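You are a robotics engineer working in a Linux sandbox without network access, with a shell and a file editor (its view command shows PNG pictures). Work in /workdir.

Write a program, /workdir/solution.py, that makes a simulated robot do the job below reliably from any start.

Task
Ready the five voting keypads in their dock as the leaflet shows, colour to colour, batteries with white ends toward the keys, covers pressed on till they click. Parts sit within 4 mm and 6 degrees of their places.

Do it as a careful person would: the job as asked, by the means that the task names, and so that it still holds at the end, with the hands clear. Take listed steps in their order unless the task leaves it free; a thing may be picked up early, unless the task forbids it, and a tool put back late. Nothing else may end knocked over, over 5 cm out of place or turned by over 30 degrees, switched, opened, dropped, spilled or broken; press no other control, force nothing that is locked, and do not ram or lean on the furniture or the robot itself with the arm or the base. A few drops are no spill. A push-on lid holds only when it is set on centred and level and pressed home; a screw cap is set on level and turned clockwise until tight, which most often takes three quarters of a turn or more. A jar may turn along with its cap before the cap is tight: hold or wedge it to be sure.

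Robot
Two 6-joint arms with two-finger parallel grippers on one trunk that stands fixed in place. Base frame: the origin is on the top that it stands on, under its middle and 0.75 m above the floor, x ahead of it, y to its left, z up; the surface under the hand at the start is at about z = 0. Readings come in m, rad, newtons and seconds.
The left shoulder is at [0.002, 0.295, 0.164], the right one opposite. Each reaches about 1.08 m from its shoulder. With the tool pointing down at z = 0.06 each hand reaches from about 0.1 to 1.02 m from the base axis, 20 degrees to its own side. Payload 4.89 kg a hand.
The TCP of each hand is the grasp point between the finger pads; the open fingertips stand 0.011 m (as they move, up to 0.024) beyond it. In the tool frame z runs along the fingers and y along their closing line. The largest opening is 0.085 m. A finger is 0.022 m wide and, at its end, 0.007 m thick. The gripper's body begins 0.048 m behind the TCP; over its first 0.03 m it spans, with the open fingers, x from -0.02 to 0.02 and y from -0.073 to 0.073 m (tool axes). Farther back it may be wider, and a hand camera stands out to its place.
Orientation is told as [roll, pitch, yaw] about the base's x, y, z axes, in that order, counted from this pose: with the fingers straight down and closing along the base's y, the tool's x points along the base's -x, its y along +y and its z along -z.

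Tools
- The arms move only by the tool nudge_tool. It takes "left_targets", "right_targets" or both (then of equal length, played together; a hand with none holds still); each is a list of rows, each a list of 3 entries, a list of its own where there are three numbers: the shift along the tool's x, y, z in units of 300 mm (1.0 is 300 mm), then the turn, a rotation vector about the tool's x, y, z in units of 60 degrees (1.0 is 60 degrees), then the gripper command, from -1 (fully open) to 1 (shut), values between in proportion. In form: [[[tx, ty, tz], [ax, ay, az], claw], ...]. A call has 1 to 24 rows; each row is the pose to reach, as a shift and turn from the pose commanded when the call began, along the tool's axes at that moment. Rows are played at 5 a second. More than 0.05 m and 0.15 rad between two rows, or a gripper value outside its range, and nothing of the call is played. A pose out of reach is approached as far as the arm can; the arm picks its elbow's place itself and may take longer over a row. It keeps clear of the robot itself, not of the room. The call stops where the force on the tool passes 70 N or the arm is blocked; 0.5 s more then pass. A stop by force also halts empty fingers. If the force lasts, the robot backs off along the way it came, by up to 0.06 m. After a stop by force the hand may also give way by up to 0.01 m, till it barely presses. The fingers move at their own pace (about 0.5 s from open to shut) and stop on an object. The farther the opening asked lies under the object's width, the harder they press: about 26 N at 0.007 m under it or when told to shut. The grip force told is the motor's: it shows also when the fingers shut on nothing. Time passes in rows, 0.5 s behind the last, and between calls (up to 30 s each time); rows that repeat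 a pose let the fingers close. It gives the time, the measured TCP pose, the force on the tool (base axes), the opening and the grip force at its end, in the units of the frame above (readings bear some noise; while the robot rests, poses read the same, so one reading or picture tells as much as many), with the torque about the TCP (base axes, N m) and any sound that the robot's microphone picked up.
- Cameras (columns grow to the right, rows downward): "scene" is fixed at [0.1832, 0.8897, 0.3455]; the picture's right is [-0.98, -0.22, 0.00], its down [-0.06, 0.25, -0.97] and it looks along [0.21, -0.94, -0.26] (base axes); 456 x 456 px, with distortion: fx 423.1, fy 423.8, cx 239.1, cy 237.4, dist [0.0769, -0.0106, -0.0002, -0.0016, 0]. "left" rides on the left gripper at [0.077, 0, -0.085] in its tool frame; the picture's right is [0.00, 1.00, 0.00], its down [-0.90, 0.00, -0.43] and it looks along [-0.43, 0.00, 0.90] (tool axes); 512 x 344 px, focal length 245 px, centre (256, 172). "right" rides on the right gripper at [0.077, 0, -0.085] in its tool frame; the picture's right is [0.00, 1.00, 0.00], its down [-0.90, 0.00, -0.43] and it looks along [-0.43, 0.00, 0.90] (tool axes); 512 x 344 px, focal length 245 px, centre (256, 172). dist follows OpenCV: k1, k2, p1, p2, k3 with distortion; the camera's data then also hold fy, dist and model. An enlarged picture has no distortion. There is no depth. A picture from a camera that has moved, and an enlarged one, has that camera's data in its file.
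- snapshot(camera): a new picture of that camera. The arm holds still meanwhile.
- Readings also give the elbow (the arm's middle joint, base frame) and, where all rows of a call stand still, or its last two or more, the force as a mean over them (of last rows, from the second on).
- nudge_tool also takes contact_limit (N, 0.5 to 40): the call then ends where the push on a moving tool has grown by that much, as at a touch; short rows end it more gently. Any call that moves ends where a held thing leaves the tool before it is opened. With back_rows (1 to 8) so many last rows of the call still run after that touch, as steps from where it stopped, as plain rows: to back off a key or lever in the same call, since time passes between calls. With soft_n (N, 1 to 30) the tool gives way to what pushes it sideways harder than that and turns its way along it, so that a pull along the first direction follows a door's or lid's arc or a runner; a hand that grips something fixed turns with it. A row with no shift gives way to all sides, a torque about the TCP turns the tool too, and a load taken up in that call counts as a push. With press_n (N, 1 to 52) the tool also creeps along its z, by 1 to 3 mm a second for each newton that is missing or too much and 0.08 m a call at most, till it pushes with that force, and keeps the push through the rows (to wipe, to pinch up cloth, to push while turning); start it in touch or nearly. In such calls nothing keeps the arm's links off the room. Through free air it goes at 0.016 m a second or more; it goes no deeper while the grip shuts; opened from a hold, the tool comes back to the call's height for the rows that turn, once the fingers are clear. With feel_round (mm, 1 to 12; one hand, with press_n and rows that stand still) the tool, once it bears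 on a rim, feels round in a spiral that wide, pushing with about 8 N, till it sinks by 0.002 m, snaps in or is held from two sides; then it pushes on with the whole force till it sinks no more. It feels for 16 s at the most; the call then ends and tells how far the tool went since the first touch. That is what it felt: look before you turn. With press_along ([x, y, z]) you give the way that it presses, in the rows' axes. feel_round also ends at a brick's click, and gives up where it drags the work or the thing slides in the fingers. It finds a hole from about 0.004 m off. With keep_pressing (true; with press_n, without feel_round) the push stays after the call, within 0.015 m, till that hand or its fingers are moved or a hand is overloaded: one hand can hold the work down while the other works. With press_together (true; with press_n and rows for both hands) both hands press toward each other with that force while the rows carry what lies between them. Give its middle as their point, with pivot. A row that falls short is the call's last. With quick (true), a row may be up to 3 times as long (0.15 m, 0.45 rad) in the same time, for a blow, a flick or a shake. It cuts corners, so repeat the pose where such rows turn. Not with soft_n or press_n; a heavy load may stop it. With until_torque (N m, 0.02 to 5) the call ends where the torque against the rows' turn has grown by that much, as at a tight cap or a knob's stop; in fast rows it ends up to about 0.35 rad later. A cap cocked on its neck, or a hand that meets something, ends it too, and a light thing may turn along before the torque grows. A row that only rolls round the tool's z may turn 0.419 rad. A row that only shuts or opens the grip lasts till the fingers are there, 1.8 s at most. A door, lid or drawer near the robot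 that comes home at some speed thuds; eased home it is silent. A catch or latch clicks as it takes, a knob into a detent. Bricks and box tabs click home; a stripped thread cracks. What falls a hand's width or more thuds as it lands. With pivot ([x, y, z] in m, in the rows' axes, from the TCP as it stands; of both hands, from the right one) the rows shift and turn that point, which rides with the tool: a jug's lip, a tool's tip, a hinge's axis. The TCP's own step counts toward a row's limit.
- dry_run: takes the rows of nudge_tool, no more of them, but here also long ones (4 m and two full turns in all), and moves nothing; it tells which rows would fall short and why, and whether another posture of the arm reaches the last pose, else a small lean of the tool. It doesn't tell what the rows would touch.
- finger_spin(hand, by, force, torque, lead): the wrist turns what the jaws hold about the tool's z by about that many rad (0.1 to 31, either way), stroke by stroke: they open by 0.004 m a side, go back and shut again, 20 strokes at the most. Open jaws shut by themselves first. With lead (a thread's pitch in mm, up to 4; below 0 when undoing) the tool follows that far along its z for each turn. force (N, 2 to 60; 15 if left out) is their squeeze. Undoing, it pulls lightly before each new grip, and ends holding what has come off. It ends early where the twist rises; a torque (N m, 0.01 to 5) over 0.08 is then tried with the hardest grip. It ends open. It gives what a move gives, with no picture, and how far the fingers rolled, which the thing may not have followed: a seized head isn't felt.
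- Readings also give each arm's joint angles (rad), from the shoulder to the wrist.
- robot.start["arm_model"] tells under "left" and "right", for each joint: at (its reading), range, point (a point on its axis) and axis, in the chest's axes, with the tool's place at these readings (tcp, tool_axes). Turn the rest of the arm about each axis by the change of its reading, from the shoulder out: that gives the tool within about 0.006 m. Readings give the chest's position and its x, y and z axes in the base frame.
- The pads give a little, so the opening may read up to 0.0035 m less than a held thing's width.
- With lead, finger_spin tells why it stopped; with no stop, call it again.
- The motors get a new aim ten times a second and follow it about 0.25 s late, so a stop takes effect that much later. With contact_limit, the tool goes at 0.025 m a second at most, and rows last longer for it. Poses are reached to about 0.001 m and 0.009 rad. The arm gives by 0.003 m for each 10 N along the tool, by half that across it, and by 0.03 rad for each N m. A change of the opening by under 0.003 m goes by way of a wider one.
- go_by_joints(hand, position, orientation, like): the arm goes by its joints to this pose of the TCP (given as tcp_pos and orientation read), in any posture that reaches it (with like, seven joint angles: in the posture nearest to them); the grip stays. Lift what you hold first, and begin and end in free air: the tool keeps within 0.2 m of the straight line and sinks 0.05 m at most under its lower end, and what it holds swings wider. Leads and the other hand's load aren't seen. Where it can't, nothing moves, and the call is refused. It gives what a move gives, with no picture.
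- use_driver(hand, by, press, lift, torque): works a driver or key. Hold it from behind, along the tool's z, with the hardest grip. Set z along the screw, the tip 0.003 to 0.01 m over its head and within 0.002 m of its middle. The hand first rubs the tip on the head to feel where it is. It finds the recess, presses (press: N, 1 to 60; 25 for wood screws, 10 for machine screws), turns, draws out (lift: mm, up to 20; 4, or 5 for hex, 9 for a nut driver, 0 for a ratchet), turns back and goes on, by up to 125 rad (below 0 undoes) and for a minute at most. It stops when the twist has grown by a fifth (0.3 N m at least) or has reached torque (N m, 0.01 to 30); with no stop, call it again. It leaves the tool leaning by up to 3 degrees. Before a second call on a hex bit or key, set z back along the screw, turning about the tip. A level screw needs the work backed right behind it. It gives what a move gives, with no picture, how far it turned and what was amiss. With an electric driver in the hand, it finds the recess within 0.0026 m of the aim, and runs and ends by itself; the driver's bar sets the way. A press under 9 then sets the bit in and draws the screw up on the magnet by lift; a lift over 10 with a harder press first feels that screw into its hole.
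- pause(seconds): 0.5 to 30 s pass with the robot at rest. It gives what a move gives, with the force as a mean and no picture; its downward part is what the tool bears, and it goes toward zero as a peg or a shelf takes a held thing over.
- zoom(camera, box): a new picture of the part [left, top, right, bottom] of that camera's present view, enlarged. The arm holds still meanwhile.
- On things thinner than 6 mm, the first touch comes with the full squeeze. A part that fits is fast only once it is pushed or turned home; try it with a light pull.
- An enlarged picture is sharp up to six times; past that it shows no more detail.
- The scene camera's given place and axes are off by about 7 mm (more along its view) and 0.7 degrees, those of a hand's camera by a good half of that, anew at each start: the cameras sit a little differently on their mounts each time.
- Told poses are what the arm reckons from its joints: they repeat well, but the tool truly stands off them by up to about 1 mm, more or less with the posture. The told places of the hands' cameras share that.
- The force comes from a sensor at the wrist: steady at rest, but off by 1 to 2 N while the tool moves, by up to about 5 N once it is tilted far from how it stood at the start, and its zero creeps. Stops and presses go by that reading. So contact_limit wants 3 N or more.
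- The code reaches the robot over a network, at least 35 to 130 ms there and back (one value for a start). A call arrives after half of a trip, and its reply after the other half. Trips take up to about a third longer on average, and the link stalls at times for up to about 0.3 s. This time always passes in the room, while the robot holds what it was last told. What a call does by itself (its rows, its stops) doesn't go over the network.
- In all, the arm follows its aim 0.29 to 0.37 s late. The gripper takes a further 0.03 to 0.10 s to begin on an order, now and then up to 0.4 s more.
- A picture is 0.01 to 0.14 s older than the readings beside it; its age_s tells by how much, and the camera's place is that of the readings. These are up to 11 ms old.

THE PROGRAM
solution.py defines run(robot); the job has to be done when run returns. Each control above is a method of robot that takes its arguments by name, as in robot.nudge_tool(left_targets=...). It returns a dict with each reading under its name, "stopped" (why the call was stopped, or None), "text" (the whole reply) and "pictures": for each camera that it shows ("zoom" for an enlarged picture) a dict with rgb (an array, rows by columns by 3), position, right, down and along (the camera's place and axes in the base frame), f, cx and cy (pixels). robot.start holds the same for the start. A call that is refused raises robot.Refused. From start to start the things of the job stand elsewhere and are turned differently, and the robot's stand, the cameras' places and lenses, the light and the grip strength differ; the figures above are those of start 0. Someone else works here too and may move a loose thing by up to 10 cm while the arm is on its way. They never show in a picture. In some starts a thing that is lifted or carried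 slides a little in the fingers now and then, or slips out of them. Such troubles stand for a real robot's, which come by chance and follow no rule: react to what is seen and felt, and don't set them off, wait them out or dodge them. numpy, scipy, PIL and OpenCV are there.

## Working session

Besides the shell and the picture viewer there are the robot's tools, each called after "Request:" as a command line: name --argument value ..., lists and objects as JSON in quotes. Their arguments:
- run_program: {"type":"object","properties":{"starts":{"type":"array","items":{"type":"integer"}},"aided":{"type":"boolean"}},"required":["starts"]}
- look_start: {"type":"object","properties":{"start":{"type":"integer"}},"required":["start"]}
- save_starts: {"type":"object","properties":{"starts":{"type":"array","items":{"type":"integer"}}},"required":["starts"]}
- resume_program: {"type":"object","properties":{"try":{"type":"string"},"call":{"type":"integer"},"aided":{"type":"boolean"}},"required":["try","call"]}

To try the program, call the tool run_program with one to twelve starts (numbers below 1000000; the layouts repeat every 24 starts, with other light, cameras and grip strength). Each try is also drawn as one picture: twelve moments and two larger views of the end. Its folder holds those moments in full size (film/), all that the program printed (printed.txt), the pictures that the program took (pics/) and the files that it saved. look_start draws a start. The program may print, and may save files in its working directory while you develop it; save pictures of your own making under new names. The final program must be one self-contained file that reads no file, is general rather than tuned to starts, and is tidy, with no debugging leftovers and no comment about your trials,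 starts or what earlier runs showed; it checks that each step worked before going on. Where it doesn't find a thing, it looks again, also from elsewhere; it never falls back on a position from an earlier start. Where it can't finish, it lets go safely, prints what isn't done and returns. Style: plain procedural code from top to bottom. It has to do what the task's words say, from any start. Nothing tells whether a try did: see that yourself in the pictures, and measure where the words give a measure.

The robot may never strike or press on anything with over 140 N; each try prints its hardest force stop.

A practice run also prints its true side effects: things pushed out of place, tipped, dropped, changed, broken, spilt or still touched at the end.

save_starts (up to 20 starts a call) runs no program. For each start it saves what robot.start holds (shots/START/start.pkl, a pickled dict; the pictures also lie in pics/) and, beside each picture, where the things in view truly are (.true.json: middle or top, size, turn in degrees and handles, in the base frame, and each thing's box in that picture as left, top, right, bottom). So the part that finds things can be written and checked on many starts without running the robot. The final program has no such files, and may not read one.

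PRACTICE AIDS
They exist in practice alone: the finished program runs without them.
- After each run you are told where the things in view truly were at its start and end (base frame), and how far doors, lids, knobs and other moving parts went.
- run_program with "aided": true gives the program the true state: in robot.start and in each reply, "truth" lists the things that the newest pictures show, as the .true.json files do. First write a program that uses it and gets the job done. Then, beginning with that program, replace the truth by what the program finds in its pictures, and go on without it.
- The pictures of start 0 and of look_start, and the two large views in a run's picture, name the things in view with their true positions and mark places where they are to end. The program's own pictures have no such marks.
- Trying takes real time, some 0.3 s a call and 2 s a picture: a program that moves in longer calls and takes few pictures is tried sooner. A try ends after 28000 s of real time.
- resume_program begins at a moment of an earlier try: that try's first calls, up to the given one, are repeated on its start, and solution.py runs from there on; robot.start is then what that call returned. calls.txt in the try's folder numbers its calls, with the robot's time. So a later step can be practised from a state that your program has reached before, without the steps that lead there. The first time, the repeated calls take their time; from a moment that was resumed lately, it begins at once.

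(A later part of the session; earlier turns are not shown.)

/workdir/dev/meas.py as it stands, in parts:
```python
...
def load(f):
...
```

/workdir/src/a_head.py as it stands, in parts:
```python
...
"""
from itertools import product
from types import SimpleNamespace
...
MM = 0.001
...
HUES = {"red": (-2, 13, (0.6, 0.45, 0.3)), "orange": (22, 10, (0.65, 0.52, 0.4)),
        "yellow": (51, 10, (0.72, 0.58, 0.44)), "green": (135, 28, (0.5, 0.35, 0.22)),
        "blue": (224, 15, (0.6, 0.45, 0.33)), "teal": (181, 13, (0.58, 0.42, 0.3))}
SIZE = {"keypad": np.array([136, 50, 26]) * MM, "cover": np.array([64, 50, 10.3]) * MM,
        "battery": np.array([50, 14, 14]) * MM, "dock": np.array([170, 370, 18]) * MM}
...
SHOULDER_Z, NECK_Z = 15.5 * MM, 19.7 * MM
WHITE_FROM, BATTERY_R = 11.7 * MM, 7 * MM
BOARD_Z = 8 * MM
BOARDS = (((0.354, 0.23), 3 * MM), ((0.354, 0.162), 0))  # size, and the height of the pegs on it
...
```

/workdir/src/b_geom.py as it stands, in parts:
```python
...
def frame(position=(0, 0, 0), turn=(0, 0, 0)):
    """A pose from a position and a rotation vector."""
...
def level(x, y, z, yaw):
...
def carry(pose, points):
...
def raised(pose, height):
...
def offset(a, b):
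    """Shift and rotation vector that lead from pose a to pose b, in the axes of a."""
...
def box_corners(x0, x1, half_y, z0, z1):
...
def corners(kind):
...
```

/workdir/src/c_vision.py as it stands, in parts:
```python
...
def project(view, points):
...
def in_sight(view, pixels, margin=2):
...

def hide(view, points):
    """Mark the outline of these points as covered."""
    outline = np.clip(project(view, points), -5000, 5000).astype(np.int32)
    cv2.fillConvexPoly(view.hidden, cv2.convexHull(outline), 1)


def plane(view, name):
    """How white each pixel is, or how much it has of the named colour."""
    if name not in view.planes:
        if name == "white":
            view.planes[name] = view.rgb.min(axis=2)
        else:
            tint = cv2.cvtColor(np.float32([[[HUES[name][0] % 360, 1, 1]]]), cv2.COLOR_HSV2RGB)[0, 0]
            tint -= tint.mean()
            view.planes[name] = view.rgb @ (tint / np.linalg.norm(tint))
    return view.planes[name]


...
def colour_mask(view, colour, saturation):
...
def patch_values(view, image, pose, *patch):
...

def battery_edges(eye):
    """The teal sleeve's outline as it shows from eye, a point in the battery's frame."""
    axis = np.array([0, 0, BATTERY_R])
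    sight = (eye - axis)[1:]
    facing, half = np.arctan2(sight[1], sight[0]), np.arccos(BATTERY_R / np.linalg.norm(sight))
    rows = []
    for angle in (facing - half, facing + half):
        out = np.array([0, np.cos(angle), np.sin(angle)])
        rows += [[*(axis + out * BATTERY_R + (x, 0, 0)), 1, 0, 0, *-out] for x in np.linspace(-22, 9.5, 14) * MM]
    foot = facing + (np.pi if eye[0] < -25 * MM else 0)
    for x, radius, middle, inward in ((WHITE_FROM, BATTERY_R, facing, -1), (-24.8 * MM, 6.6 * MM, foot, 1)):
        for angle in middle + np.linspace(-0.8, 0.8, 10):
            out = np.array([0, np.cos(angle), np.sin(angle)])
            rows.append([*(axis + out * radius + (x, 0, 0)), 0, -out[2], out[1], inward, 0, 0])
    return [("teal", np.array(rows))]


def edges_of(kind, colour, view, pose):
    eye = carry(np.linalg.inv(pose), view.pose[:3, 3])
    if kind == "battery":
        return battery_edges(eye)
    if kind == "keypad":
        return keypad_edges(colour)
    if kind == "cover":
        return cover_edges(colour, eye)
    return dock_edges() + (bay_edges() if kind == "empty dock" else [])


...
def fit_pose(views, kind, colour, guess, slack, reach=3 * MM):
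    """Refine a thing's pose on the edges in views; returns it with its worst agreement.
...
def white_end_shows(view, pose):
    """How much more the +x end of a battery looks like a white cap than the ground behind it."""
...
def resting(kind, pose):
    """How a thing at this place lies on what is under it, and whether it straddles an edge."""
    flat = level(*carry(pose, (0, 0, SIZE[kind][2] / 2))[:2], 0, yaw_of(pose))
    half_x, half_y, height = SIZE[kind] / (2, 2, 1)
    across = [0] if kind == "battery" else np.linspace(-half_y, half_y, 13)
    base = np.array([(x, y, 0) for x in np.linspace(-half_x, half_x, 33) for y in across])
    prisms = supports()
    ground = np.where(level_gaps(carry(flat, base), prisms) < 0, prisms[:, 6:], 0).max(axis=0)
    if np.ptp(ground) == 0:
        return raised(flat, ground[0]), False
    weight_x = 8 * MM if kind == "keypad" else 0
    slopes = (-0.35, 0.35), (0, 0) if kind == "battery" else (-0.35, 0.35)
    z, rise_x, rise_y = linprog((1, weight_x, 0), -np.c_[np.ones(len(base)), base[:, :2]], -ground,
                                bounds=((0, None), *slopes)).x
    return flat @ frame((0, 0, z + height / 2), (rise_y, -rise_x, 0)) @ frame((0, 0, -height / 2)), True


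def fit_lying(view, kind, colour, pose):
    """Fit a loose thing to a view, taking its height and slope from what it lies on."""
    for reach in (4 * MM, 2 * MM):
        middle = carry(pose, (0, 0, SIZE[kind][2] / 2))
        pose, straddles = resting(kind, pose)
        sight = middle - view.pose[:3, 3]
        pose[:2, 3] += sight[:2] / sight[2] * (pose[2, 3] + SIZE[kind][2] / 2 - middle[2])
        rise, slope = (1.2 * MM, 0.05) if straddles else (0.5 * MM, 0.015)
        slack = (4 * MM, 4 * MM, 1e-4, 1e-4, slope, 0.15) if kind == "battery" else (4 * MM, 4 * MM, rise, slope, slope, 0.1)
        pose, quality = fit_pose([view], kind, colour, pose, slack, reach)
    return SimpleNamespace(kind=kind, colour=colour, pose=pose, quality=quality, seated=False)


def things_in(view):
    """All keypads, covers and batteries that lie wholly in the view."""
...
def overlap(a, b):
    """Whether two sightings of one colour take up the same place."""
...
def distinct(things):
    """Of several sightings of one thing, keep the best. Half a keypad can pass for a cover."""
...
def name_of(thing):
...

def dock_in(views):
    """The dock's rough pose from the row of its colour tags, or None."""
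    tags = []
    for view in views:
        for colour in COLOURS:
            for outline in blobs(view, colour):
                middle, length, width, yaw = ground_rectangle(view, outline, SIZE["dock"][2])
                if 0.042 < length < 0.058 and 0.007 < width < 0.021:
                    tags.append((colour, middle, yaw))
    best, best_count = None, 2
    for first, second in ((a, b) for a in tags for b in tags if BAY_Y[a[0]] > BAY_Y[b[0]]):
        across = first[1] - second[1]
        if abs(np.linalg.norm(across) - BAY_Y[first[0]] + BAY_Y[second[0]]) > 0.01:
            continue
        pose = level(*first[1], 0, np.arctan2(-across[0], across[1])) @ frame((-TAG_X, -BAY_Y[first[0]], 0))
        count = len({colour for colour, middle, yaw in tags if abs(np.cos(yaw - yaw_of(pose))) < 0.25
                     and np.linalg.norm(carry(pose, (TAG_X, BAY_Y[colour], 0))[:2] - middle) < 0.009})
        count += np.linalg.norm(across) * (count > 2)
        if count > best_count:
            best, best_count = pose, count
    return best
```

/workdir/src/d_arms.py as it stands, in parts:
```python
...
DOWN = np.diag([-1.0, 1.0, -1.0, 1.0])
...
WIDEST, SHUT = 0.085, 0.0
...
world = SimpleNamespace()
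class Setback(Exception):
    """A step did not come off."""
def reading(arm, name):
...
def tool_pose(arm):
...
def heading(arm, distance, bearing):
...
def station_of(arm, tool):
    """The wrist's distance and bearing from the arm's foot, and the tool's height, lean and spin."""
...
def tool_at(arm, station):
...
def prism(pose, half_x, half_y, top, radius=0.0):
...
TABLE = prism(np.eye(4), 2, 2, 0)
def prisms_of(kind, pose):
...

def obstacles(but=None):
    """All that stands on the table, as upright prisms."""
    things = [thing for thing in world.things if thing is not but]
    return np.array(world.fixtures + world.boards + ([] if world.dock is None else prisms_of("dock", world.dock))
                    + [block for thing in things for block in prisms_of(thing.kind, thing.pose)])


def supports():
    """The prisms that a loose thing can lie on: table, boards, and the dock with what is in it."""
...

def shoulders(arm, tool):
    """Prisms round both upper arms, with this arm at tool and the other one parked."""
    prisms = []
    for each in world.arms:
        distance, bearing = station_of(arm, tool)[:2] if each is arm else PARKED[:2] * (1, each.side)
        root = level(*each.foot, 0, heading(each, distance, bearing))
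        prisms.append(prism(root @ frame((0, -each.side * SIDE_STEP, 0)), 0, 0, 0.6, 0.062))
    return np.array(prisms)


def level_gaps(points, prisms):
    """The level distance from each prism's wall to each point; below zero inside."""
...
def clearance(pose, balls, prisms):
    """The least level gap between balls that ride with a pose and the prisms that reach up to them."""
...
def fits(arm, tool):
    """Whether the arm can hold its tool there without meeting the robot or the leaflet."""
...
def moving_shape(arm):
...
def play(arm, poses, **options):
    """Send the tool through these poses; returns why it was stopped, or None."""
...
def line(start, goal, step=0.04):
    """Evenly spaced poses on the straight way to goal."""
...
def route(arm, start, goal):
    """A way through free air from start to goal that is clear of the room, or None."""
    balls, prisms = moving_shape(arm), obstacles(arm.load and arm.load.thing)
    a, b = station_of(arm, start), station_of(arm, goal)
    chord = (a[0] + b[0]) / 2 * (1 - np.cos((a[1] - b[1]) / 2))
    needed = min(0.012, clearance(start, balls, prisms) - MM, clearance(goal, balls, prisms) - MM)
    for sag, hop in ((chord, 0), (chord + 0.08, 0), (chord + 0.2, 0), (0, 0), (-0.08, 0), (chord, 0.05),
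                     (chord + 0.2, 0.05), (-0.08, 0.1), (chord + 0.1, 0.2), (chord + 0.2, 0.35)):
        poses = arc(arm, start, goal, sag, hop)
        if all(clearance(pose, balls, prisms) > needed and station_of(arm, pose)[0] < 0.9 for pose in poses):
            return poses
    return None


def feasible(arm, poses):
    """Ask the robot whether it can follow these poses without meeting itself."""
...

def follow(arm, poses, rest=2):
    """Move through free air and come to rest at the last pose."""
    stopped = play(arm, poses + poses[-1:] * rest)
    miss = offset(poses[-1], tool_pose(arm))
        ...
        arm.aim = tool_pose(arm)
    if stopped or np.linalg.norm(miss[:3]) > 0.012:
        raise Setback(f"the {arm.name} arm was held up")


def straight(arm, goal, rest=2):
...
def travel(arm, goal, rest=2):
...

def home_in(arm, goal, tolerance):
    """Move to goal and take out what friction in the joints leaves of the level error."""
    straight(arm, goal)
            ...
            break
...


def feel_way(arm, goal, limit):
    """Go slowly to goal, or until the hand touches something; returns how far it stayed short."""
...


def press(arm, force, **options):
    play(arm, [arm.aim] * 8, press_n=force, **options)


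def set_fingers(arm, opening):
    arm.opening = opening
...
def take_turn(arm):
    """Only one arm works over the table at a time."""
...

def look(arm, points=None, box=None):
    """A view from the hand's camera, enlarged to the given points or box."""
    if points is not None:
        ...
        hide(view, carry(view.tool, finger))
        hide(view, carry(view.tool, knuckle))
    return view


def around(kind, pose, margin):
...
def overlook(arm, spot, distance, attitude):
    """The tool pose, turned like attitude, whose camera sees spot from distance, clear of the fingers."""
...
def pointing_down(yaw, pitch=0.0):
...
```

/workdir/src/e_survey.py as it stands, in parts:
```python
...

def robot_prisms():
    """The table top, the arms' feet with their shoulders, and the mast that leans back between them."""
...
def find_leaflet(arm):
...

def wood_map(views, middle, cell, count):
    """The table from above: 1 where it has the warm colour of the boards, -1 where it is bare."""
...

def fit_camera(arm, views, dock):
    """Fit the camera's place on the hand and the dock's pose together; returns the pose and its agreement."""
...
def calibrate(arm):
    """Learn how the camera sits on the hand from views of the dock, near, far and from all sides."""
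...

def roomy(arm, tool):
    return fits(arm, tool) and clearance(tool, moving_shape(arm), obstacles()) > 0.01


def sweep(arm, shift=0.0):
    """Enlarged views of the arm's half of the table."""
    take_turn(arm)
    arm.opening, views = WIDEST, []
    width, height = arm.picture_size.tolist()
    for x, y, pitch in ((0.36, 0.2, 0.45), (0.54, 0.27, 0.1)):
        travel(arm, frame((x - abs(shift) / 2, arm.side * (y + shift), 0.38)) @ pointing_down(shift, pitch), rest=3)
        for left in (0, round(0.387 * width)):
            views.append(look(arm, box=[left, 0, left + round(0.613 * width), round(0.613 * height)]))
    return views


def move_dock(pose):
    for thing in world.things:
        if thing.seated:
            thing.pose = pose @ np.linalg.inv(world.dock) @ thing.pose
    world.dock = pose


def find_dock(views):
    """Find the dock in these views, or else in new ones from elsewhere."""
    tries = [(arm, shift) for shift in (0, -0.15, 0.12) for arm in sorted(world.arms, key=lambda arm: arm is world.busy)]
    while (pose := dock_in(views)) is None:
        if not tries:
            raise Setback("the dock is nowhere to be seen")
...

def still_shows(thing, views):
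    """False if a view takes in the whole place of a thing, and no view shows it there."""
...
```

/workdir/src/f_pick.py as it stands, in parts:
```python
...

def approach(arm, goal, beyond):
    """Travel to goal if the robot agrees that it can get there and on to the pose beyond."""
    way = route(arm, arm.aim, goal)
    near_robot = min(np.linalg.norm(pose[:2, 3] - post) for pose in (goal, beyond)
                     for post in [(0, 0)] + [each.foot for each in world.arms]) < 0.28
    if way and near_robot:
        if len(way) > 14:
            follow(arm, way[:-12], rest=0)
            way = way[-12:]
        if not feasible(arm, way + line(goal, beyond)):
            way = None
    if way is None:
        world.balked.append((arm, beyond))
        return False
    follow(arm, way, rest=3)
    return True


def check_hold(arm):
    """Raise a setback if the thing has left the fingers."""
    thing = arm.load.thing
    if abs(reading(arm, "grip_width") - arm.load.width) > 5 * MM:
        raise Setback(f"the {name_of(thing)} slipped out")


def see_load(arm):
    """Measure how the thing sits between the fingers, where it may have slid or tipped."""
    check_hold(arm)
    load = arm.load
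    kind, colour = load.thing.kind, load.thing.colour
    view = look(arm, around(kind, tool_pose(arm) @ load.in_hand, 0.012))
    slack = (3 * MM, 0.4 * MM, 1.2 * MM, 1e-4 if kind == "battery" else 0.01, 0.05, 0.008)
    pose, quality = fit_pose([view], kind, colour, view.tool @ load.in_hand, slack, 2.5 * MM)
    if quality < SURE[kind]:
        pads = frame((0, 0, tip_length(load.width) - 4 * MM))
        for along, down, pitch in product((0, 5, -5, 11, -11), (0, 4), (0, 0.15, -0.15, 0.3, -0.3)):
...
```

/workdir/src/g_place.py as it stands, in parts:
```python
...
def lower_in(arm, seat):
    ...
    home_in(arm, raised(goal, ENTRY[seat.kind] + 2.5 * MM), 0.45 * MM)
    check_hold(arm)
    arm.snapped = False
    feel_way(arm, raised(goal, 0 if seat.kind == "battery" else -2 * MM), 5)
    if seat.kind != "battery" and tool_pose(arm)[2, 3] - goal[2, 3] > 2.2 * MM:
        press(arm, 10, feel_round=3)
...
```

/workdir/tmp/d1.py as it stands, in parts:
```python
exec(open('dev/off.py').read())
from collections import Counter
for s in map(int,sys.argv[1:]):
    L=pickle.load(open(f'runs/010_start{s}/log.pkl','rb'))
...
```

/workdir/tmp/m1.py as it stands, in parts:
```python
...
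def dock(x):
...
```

```bash
cd /workdir && cp -r src src_v1 && python3 - <<'EOF'
import re
def sub(path, old, new, count=1):
    s=open(path).read()
    assert old in s, (path, old)
    open(path,'w').write(s.replace(old,new,count))
def cut(path, start, end, new):
    s=open(path).read()
    i=s.index(start); j=s.index(end,i) if end else len(s)
    open(path,'w').write(s[:i]+new+s[j:])

sub('src/a_head.py','WHITE_FROM, BATTERY_R = 11.7 * MM, 7 * MM','WHITE_FROM, BATTERY_R = 12.05 * MM, 7 * MM')
sub('src/a_head.py','from itertools import product','from collections import Counter\nfrom itertools import product')

V='src/c_vision.py'
cut(V,'def hide(view, points):','def plane(','''def hide(view, points, mask=None):
    """Mark the outline of these points as covered, in the view's own mask or in the given one."""
    outline = np.clip(project(view, points), -5000, 5000).astype(np.int32)
    cv2.fillConvexPoly(view.hidden if mask is None else mask, cv2.convexHull(outline), 1)


''')
cut(V,'def battery_edges(eye):','def edges_of','''def battery_edges(eye):
    """The teal sleeve and the start of the white end as they show from eye, a point in the battery's frame."""
    axis = np.array([0, 0, BATTERY_R])
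    sight = (eye - axis)[1:]
    facing, half = np.arctan2(sight[1], sight[0]), np.arccos(BATTERY_R / np.linalg.norm(sight))

    def out(angle):
        return np.array([0, np.cos(angle), np.sin(angle)])

    def ring(x, radius, middle):
        return [[*(axis + out(angle) * radius + (x, 0, 0)), *out(angle + np.pi / 2), 1, 0, 0]
                for angle in middle + np.linspace(-0.8, 0.8, 10)]

    sides = [[*(axis + out(angle) * BATTERY_R + (x, 0, 0)), 1, 0, 0, *-out(angle)]
             for angle in (facing - half, facing + half) for x in np.linspace(-22, 9.5, 14) * MM]
    foot = ring(-24.8 * MM, 6.5 * MM, facing + (np.pi if eye[0] < -25 * MM else 0))
    return [("teal", np.array(sides + foot)), ("white", np.array(ring(WHITE_FROM, 7.3 * MM, facing)))]


''')
sub(V,'''    prisms = supports()
''','''    prisms = np.array([TABLE] + [[*board[:6], BOARD_Z] for board in world.boards])
''')
sub(V,'"""How a thing at this place lies on what is under it, and whether it straddles an edge."""','"""How a thing at this place lies on the table and the boards, and whether it straddles an edge."""')
sub(V,'''    return SimpleNamespace(kind=kind, colour=colour, pose=pose, quality=quality, seated=False)
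''','''    return make_thing(kind, colour, pose, quality, fallen=False)
''')
sub(V,'''def fit_lying(view''','''def make_thing(kind, colour, pose, quality, fallen):
    """A part on the table. A fallen one may lie askew or on top of others."""
    return SimpleNamespace(kind=kind, colour=colour, pose=pose, quality=quality, fallen=fallen, seated=False)


def fit_lying(view''')
sub(V,'''def dock_in(views):''','''def from_above(view, image, chart, z):
    """An image laid onto the level plane at height z, and where on that chart the view sees the plane."""
    steps = (np.arange(chart.count) - (chart.count - 1) / 2) * chart.cell
    x, y = np.meshgrid(steps + chart.middle[0], steps + chart.middle[1])
    pixels = project(view, np.c_[x.ravel(), y.ravel(), np.full(x.size, z)])
    shown, laid = in_sight(view, pixels), np.zeros(x.size, np.float32)
    u, v = np.round(pixels[shown]).astype(int).T
    laid[shown] = image[v, u]
    return laid.reshape(x.shape), shown.reshape(x.shape)


def best_rectangle(scores, chart, size, rim=0.0):
    """The rectangle that covers the highest scores on a chart, with low ones in a rim round it.

    Returns its merit, its mean score, its pose, and its corners on the chart.
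    """
    centre = (chart.count - 1) / 2

    def best_at(degrees):
        turn = cv2.getRotationMatrix2D((centre, centre), degrees, 1)
        turned = cv2.warpAffine(scores, turn, scores.shape)
        inner, outer = (cv2.blur(turned, tuple(int((side + extra) / chart.cell) | 1 for side in size))
                        for extra in (0, 2 * rim))
        _, merit, _, place = cv2.minMaxLoc(2 * inner - outer)
        return merit, inner[place[::-1]], degrees, tuple(cv2.invertAffineTransform(turn) @ (*place, 1))

    rough = max(best_at(degrees) for degrees in range(-90, 90, 5))[2]
    merit, mean, degrees, place = max(best_at(rough + change) for change in np.arange(-3, 3.1, 0.75))
    pose = level(*chart.middle + (np.array(place) - centre) * chart.cell, 0, np.radians(degrees))
    return merit, mean, pose, np.int32(cv2.boxPoints((place, np.array(size) / chart.cell, degrees)))


def dock_in(views):''')

A='src/d_arms.py'
cut(A,'def obstacles(but=None):','def shoulders','''def obstacles(*but):
    """All that stands on the table, as upright prisms."""
    things = [thing for thing in world.things if not any(thing is other for other in but)]
    return np.array(world.fixtures + world.boards + ([] if world.dock is None else prisms_of("dock", world.dock))
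                    + [block for thing in things for block in prisms_of(thing.kind, thing.pose)])


def on_dock(thing):
    """Whether a thing reaches over the dock."""
    return level_gaps(carry(thing.pose, corners(thing.kind)), np.array(prisms_of("dock", world.dock))).min() < -4 * MM


''')
sub(A,'obstacles(arm.load and arm.load.thing)','obstacles()')
sub(A,'''    if stopped or np.linalg.norm(miss[:3]) > 0.012:
        raise Setback(f"the {arm.name} arm was held up")
''','''    check_hold(arm)
    if stopped or np.linalg.norm(miss[:3]) > 0.012:
        raise Setback(f"the {arm.name} arm was held up")
''')
sub(A,'''def follow(arm, poses, rest=2):''','''def check_hold(arm):
    """Raise a setback if a thing has left the fingers."""
    if arm.load and abs(reading(arm, "grip_width") - arm.load.width) > 5 * MM:
        thing, arm.load, world.spot = arm.load.thing, None, tool_pose(arm)[:3, 3]
        raise Setback(f"the {name_of(thing)} slipped out")


def follow(arm, poses, rest=2):''')
cut(A,'def home_in(','def feel_way','''def approach(arm, goal, beyond):
    """Travel to goal if there is a way, and if the robot agrees that it can go on to the pose beyond."""
    way = route(arm, arm.aim, goal)
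    near_robot = min(np.linalg.norm(pose[:2, 3] - post) for pose in (goal, beyond)
                     for post in [(0, 0)] + [each.foot for each in world.arms]) < 0.28
    if way and near_robot:
        if len(way) > 14:
            follow(arm, way[:-12], rest=0)
            way = way[-12:]
        if not feasible(arm, way + line(goal, beyond)):
            way = None
    if way is None:
        world.balked.append((arm, beyond))
        return False
    follow(arm, way, rest=3)
    return True


def rise(arm, height):
    """Go straight up until the fingers and what they hold are at that height."""
    balls = moving_shape(arm)
    lack = height - (carry(arm.aim, balls[:, :3])[:, 2] - balls[:, 3]).min()
    if lack > 0:
        straight(arm, raised(arm.aim, lack), rest=0)


def correct(arm, goal, tolerance):
    """Take out what friction in the joints leaves of the level error at goal."""
    error = tool_pose(arm)[:2, 3] - goal[:2, 3]
    if np.linalg.norm(error) > tolerance:
        arm.aim = frame((*error * 0.8, 0)) @ arm.aim
        straight(arm, goal, rest=1)


''')
cut(A,'def press(arm, force','def set_fingers','''def press(arm, force):
    play(arm, [arm.aim] * 8, press_n=force)


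def wiggle(arm, radius):
    """Bear down lightly and circle outward, so that a part that sits on a rim finds its way in."""
    share = np.linspace(0, 1, 21)[1:]
    spiral = radius * np.minimum(1.6 * share, 1) * np.exp(5j * np.pi * share)
    play(arm, [frame((step.real, step.imag, 0)) @ arm.aim for step in spiral] + [arm.aim] * 2, press_n=4)


''')
sub(A,'''def look(arm, points=None, box=None):
    """A view from the hand's camera, enlarged to the given points or box."""''','''def look(arm, points=None, box=None, at_load=False):
    """A view from the hand's camera, enlarged to the given points or box."""''')
sub(A,'''        hide(view, carry(view.tool, knuckle))
''','''        hide(view, carry(view.tool, knuckle))
    if arm.load and not at_load:
        hide(view, around(arm.load.thing.kind, view.tool @ arm.load.in_hand, 2.5 * MM))
''')
s=open(A).read()
s+='''

def roomy(arm, tool):
    return fits(arm, tool) and clearance(tool, moving_shape(arm), obstacles()) > 0.01


def free_arms():
    """The arms that may move next, the working one first. One that holds a thing keeps its turn."""
    return [world.busy] + [arm for arm in world.arms if arm is not world.busy and not world.busy.load]


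def look_at(spot, distance, half, unlike=None):
    """A view of the square round a spot from wherever a hand can get to, or None.

    Given the view unlike, it is taken from another side than that one.
    """
    square = spot + box_corners(-half, half, half, 0, 0)
    for arm, pitch, yaw in product(free_arms(), (0.15, 0.55, -0.25, 0.85), (0, 0.8, -0.8, 1.6, -1.6, 2.6, -2.6)):
        facing = heading(arm, *station_of(arm, frame(spot) @ DOWN)[:2])
        tool = overlook(arm, spot, distance, pointing_down(facing + yaw, pitch))
        apart = np.inf if unlike is None else np.linalg.norm((tool @ arm.mount - unlike.pose)[:3, 3])
        if apart > 0.35 * distance and roomy(arm, tool):
            take_turn(arm)
            arm.opening = SHUT if arm.load else WIDEST
            if approach(arm, tool, tool):
                return look(arm, square)
    return None
'''
open(A,'w').write(s)

S='src/e_survey.py'
cut(S,'def wood_map(','def fit_camera','''def wood_chart(views):
    """The table from above: 1 where it has the warm colour of the boards, -1 where it is bare."""
    warmth, seen = np.sum([from_above(view, view.rgb @ (1, 1, -2) / (view.rgb.sum(axis=2) + 1), TABLE_CHART, BOARD_Z)
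                           for view in views], axis=0)
    warmth /= np.maximum(seen, 1)
    warmth -= np.median(warmth[(seen > 0) & (abs(warmth - 0.04) < 0.12)])
    return np.float32(np.interp(warmth, (-0.1, -0.06, 0.03, 0.1, 0.22, 0.28), (-0.2, -1, -1, 1, 1, 0)) * (seen > 0))


def board_prisms(views):
    """The two wooden boards, as the rectangles of their sizes that cover most wood."""
    wood, prisms = wood_chart(views), []
    for size, pegs in BOARDS:
        _, mean, pose, outline = best_rectangle(wood, TABLE_CHART, size)
        if mean > 0.1:
            prisms.append(prism(pose, size[0] / 2, size[1] / 2, BOARD_Z + pegs))
            cv2.fillConvexPoly(wood, outline, -1)
    return prisms


''')
sub(S,'''def robot_prisms():''','''TABLE_CHART = SimpleNamespace(middle=np.array([0.4, 0]), cell=2 * MM, count=800)


def robot_prisms():''')
cut(S,'def roomy(','def sweep(','')
cut(S,'def still_shows(',None,'''def follow_dock(views):
    """Take the dock's place from these views if they show that it has moved."""
    rough = dock_in(views)
    if rough is not None:
        pose, _ = fit_pose(views, "dock", None, rough, (5 * MM, 5 * MM, 0.5 * MM, 0.002, 0.002, 0.05), 6 * MM)
        if np.linalg.norm(offset(world.dock, pose) * (1, 1, 0, 0, 0, 0.15)) > 2 * MM:
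            move_dock(pose)


def refit(view, thing):
    """The thing's pose, fitted anew near its known place, or None if it is not there."""
    if thing.fallen:
        slack = (2 * MM, 2 * MM, 0.4 * MM, 1e-4 if thing.kind == "battery" else 0.01, 0.01, 0.03)
        pose, quality = fit_pose([view], thing.kind, thing.colour, thing.pose, slack, 2.5 * MM)
        return pose if quality > 0.55 * thing.quality else None
    found = fit_lying(view, thing.kind, thing.colour, thing.pose)
    if found.quality > 0.55 and (thing.kind != "battery" or white_end_shows(view, found.pose) > 0):
        return found.pose
    return None


def forget(thing):
    world.things = [other for other in world.things if other is not thing]


def review(views):
    """Follow the dock, and forget the loose things whose places show in full, but without them."""
    follow_dock(views)
    for thing in [thing for thing in world.things if not thing.seated]:
        frame_of_it = around(thing.kind, thing.pose, 4 * MM)
        showing = [view for view in views if in_sight(view, project(view, frame_of_it)).all()]
        if showing and all(refit(view, thing) is None for view in showing):
            forget(thing)


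def take_stock(views):
    """Add to the known things those that lie plainly on the table or on the boards."""
    for thing in distinct([thing for view in views for thing in things_in(view) if not on_dock(thing)]):
        if (thing.kind, thing.colour) in missing() and not any(overlap(thing, other) for other in world.things):
            world.things.append(thing)


def missing():
    """Kind and colour of each part whose place is not known."""
    known = world.things + [arm.load.thing for arm in world.arms if arm.load]
    return list((Counter((seat.kind, seat.shade) for seat in world.seats)
                 - Counter((thing.kind, thing.colour) for thing in known)).elements())


# ---------------------------------------------------------------- finding what lies askew

# Size and middle of a part's coloured patch, and the slants (roll, pitch) from which its fit is begun.
PATCH = {"keypad": ((0.136, 0.05), 0), "cover": ((0.064, 0.05), 0), "battery": ((0.037, 0.014), -6.4 * MM)}
SLANTS = {"keypad": ((0, 0), (0, 0.15), (0, -0.15), (0.3, 0), (-0.3, 0)),
          "cover": ((0, 0), (0, 0.3), (0, -0.3), (0.35, 0), (-0.35, 0)),
          "battery": ((0, 0), (0, 0.3), (0, -0.3), (0, 0.6), (0, -0.6))}


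def colour_scores(view, kind, colour):
    """1 where a view has a part's colour and -1 where not; little where a known thing accounts for it."""
    mask = colour_mask(view, colour, HUES[colour][2][1]).astype(np.uint8)
    if kind == "keypad":
        cv2.drawContours(mask, cv2.findContours(mask, cv2.RETR_EXTERNAL, cv2.CHAIN_APPROX_NONE)[0], -1, 1, cv2.FILLED)
    known = np.zeros_like(mask)
    for thing in world.things:
        if (thing.kind, thing.colour) == (kind, colour):
            hide(view, carry(thing.pose, corners(kind)), known)
    for x, y, yaw, half_x, half_y, _, top in world.leaflet:
        hide(view, carry(level(x, y, 0, yaw), box_corners(-half_x, half_x, half_y, top - 0.025, top)), known)
    return np.float32(np.where(mask, 1 - 0.9 * known, -1))


def likely_spots(views, kind, colour):
    """Places where the views show a patch that may be a missing part, the likeliest first."""
    found, size = [], np.array(PATCH[kind][0]) * 0.85
    for view in views:
        scores, _ = from_above(view, colour_scores(view, kind, colour), TABLE_CHART, 0.02)
        _, mean, pose, _ = best_rectangle(scores, TABLE_CHART, size)
        if mean > 0.4:
            found.append((mean, raised(pose, 0.02)[:3, 3]))
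    spots = []
    for _, spot in sorted(found, key=lambda each: -each[0]):
        if all(np.linalg.norm(spot - other) > 0.04 for other in spots):
            spots.append(spot)
    return spots


def fit_fallen(views, kind, colour, spot):
    """Find a part in any pose near a spot from two close views; returns it, or None."""
    (length, width), middle = PATCH[kind]
    chart = SimpleNamespace(middle=spot[:2], cell=MM, count=int((length + 0.1) / MM))
    scores = [colour_scores(view, kind, colour) for view in views]
    starts = []
    for z in np.arange(0, 0.046, 0.004) + SIZE[kind][2] / 2:
        laid = np.min([from_above(view, image, chart, z)[0] for view, image in zip(views, scores)], axis=0)
        merit, _, pose, _ = best_rectangle(laid, chart, (length, width), 3 * MM)
        starts.append((merit, raised(pose, z)))
    slack = (5 * MM, 5 * MM, 5 * MM, 1e-4 if kind == "battery" else 0.2, 0.2, 0.15)
    best = None
    for (_, start), flip, slant in product(sorted(starts, key=lambda each: -each[0])[:3],
                                           (0,) if kind == "cover" else (0, np.pi), SLANTS[kind]):
        guess = start @ level(0, 0, 0, flip) @ frame(turn=(*slant, 0)) @ frame((-middle, 0, -SIZE[kind][2] / 2))
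        pose, _ = fit_pose(views, kind, colour, guess, slack, 6 * MM)
        pose, quality = fit_pose(views, kind, colour, pose, slack, 2 * MM)
        patch = (middle - 0.4 * length, middle + 0.4 * length, -0.3 * width, 0.3 * width, 0.8 * SIZE[kind][2])
        filled = min(patch_values(view, image, pose, *patch).mean() for view, image in zip(views, scores))
        if filled > 0.3 and quality > (best.quality if best else 0.4):
            best = make_thing(kind, colour, pose, quality, fallen=True)
    return best


def hunt(views):
    """Look closely wherever the views show the colour of a missing part."""
    for kind, colour in missing():
        for spot in likely_spots(views, kind, colour)[:3]:
            half = SIZE[kind][0] / 2 + 0.03
            first = look_at(spot, 0.21, half)
            second = first and look_at(spot, 0.21, half, unlike=first)
            thing = second and fit_fallen([first, second], kind, colour, spot)
            if thing and not any(overlap(thing, other) and kind == other.kind for other in world.things):
                world.things.append(thing)
                break


def survey(shift):
    """Look over the whole table."""
    views = [view for arm in free_arms() for view in sweep(arm, shift)]
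    review(views)
    hunt(views)


def learn_table():
    """Find the leaflet, the dock, the boards and the parts, and set both cameras."""
    left, right = world.arms
    take_turn(right)
    station = station_of(right, right.aim)
    travel(right, tool_at(right, (min(station[0], 0.45), station[1], 0.4, 0, 0, station[5])), rest=0)
    world.leaflet = find_leaflet(right)
    world.fixtures += world.leaflet
    views = sweep(right)
    world.dock = find_dock(views)
    calibrate(right)
    calibrate(left)
    views += sweep(left)
    for view in views:
        view.pose = view.anchor @ view.arm.eye
    world.boards = board_prisms(views)
    take_stock(views)
    hunt(views)
''')
EOF
grep -n "left the tool" -r runs/*/notes.txt | head
```

```text
runs/014_start51/notes.txt:196:[448]    stop/sound: stopped in row 17 (right hand): the held thing left the tool; the commanded pose is now the measured one None
runs/014_start53/notes.txt:228:[501]    stop/sound: stopped in row 2 (left hand): the held thing left the tool; the commanded pose is now the measured one None
runs/015_start51/notes.txt:8:[56]    stop/sound: stopped in row 12 (left hand): the held thing left the tool; the commanded pose is now the measured one None
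```

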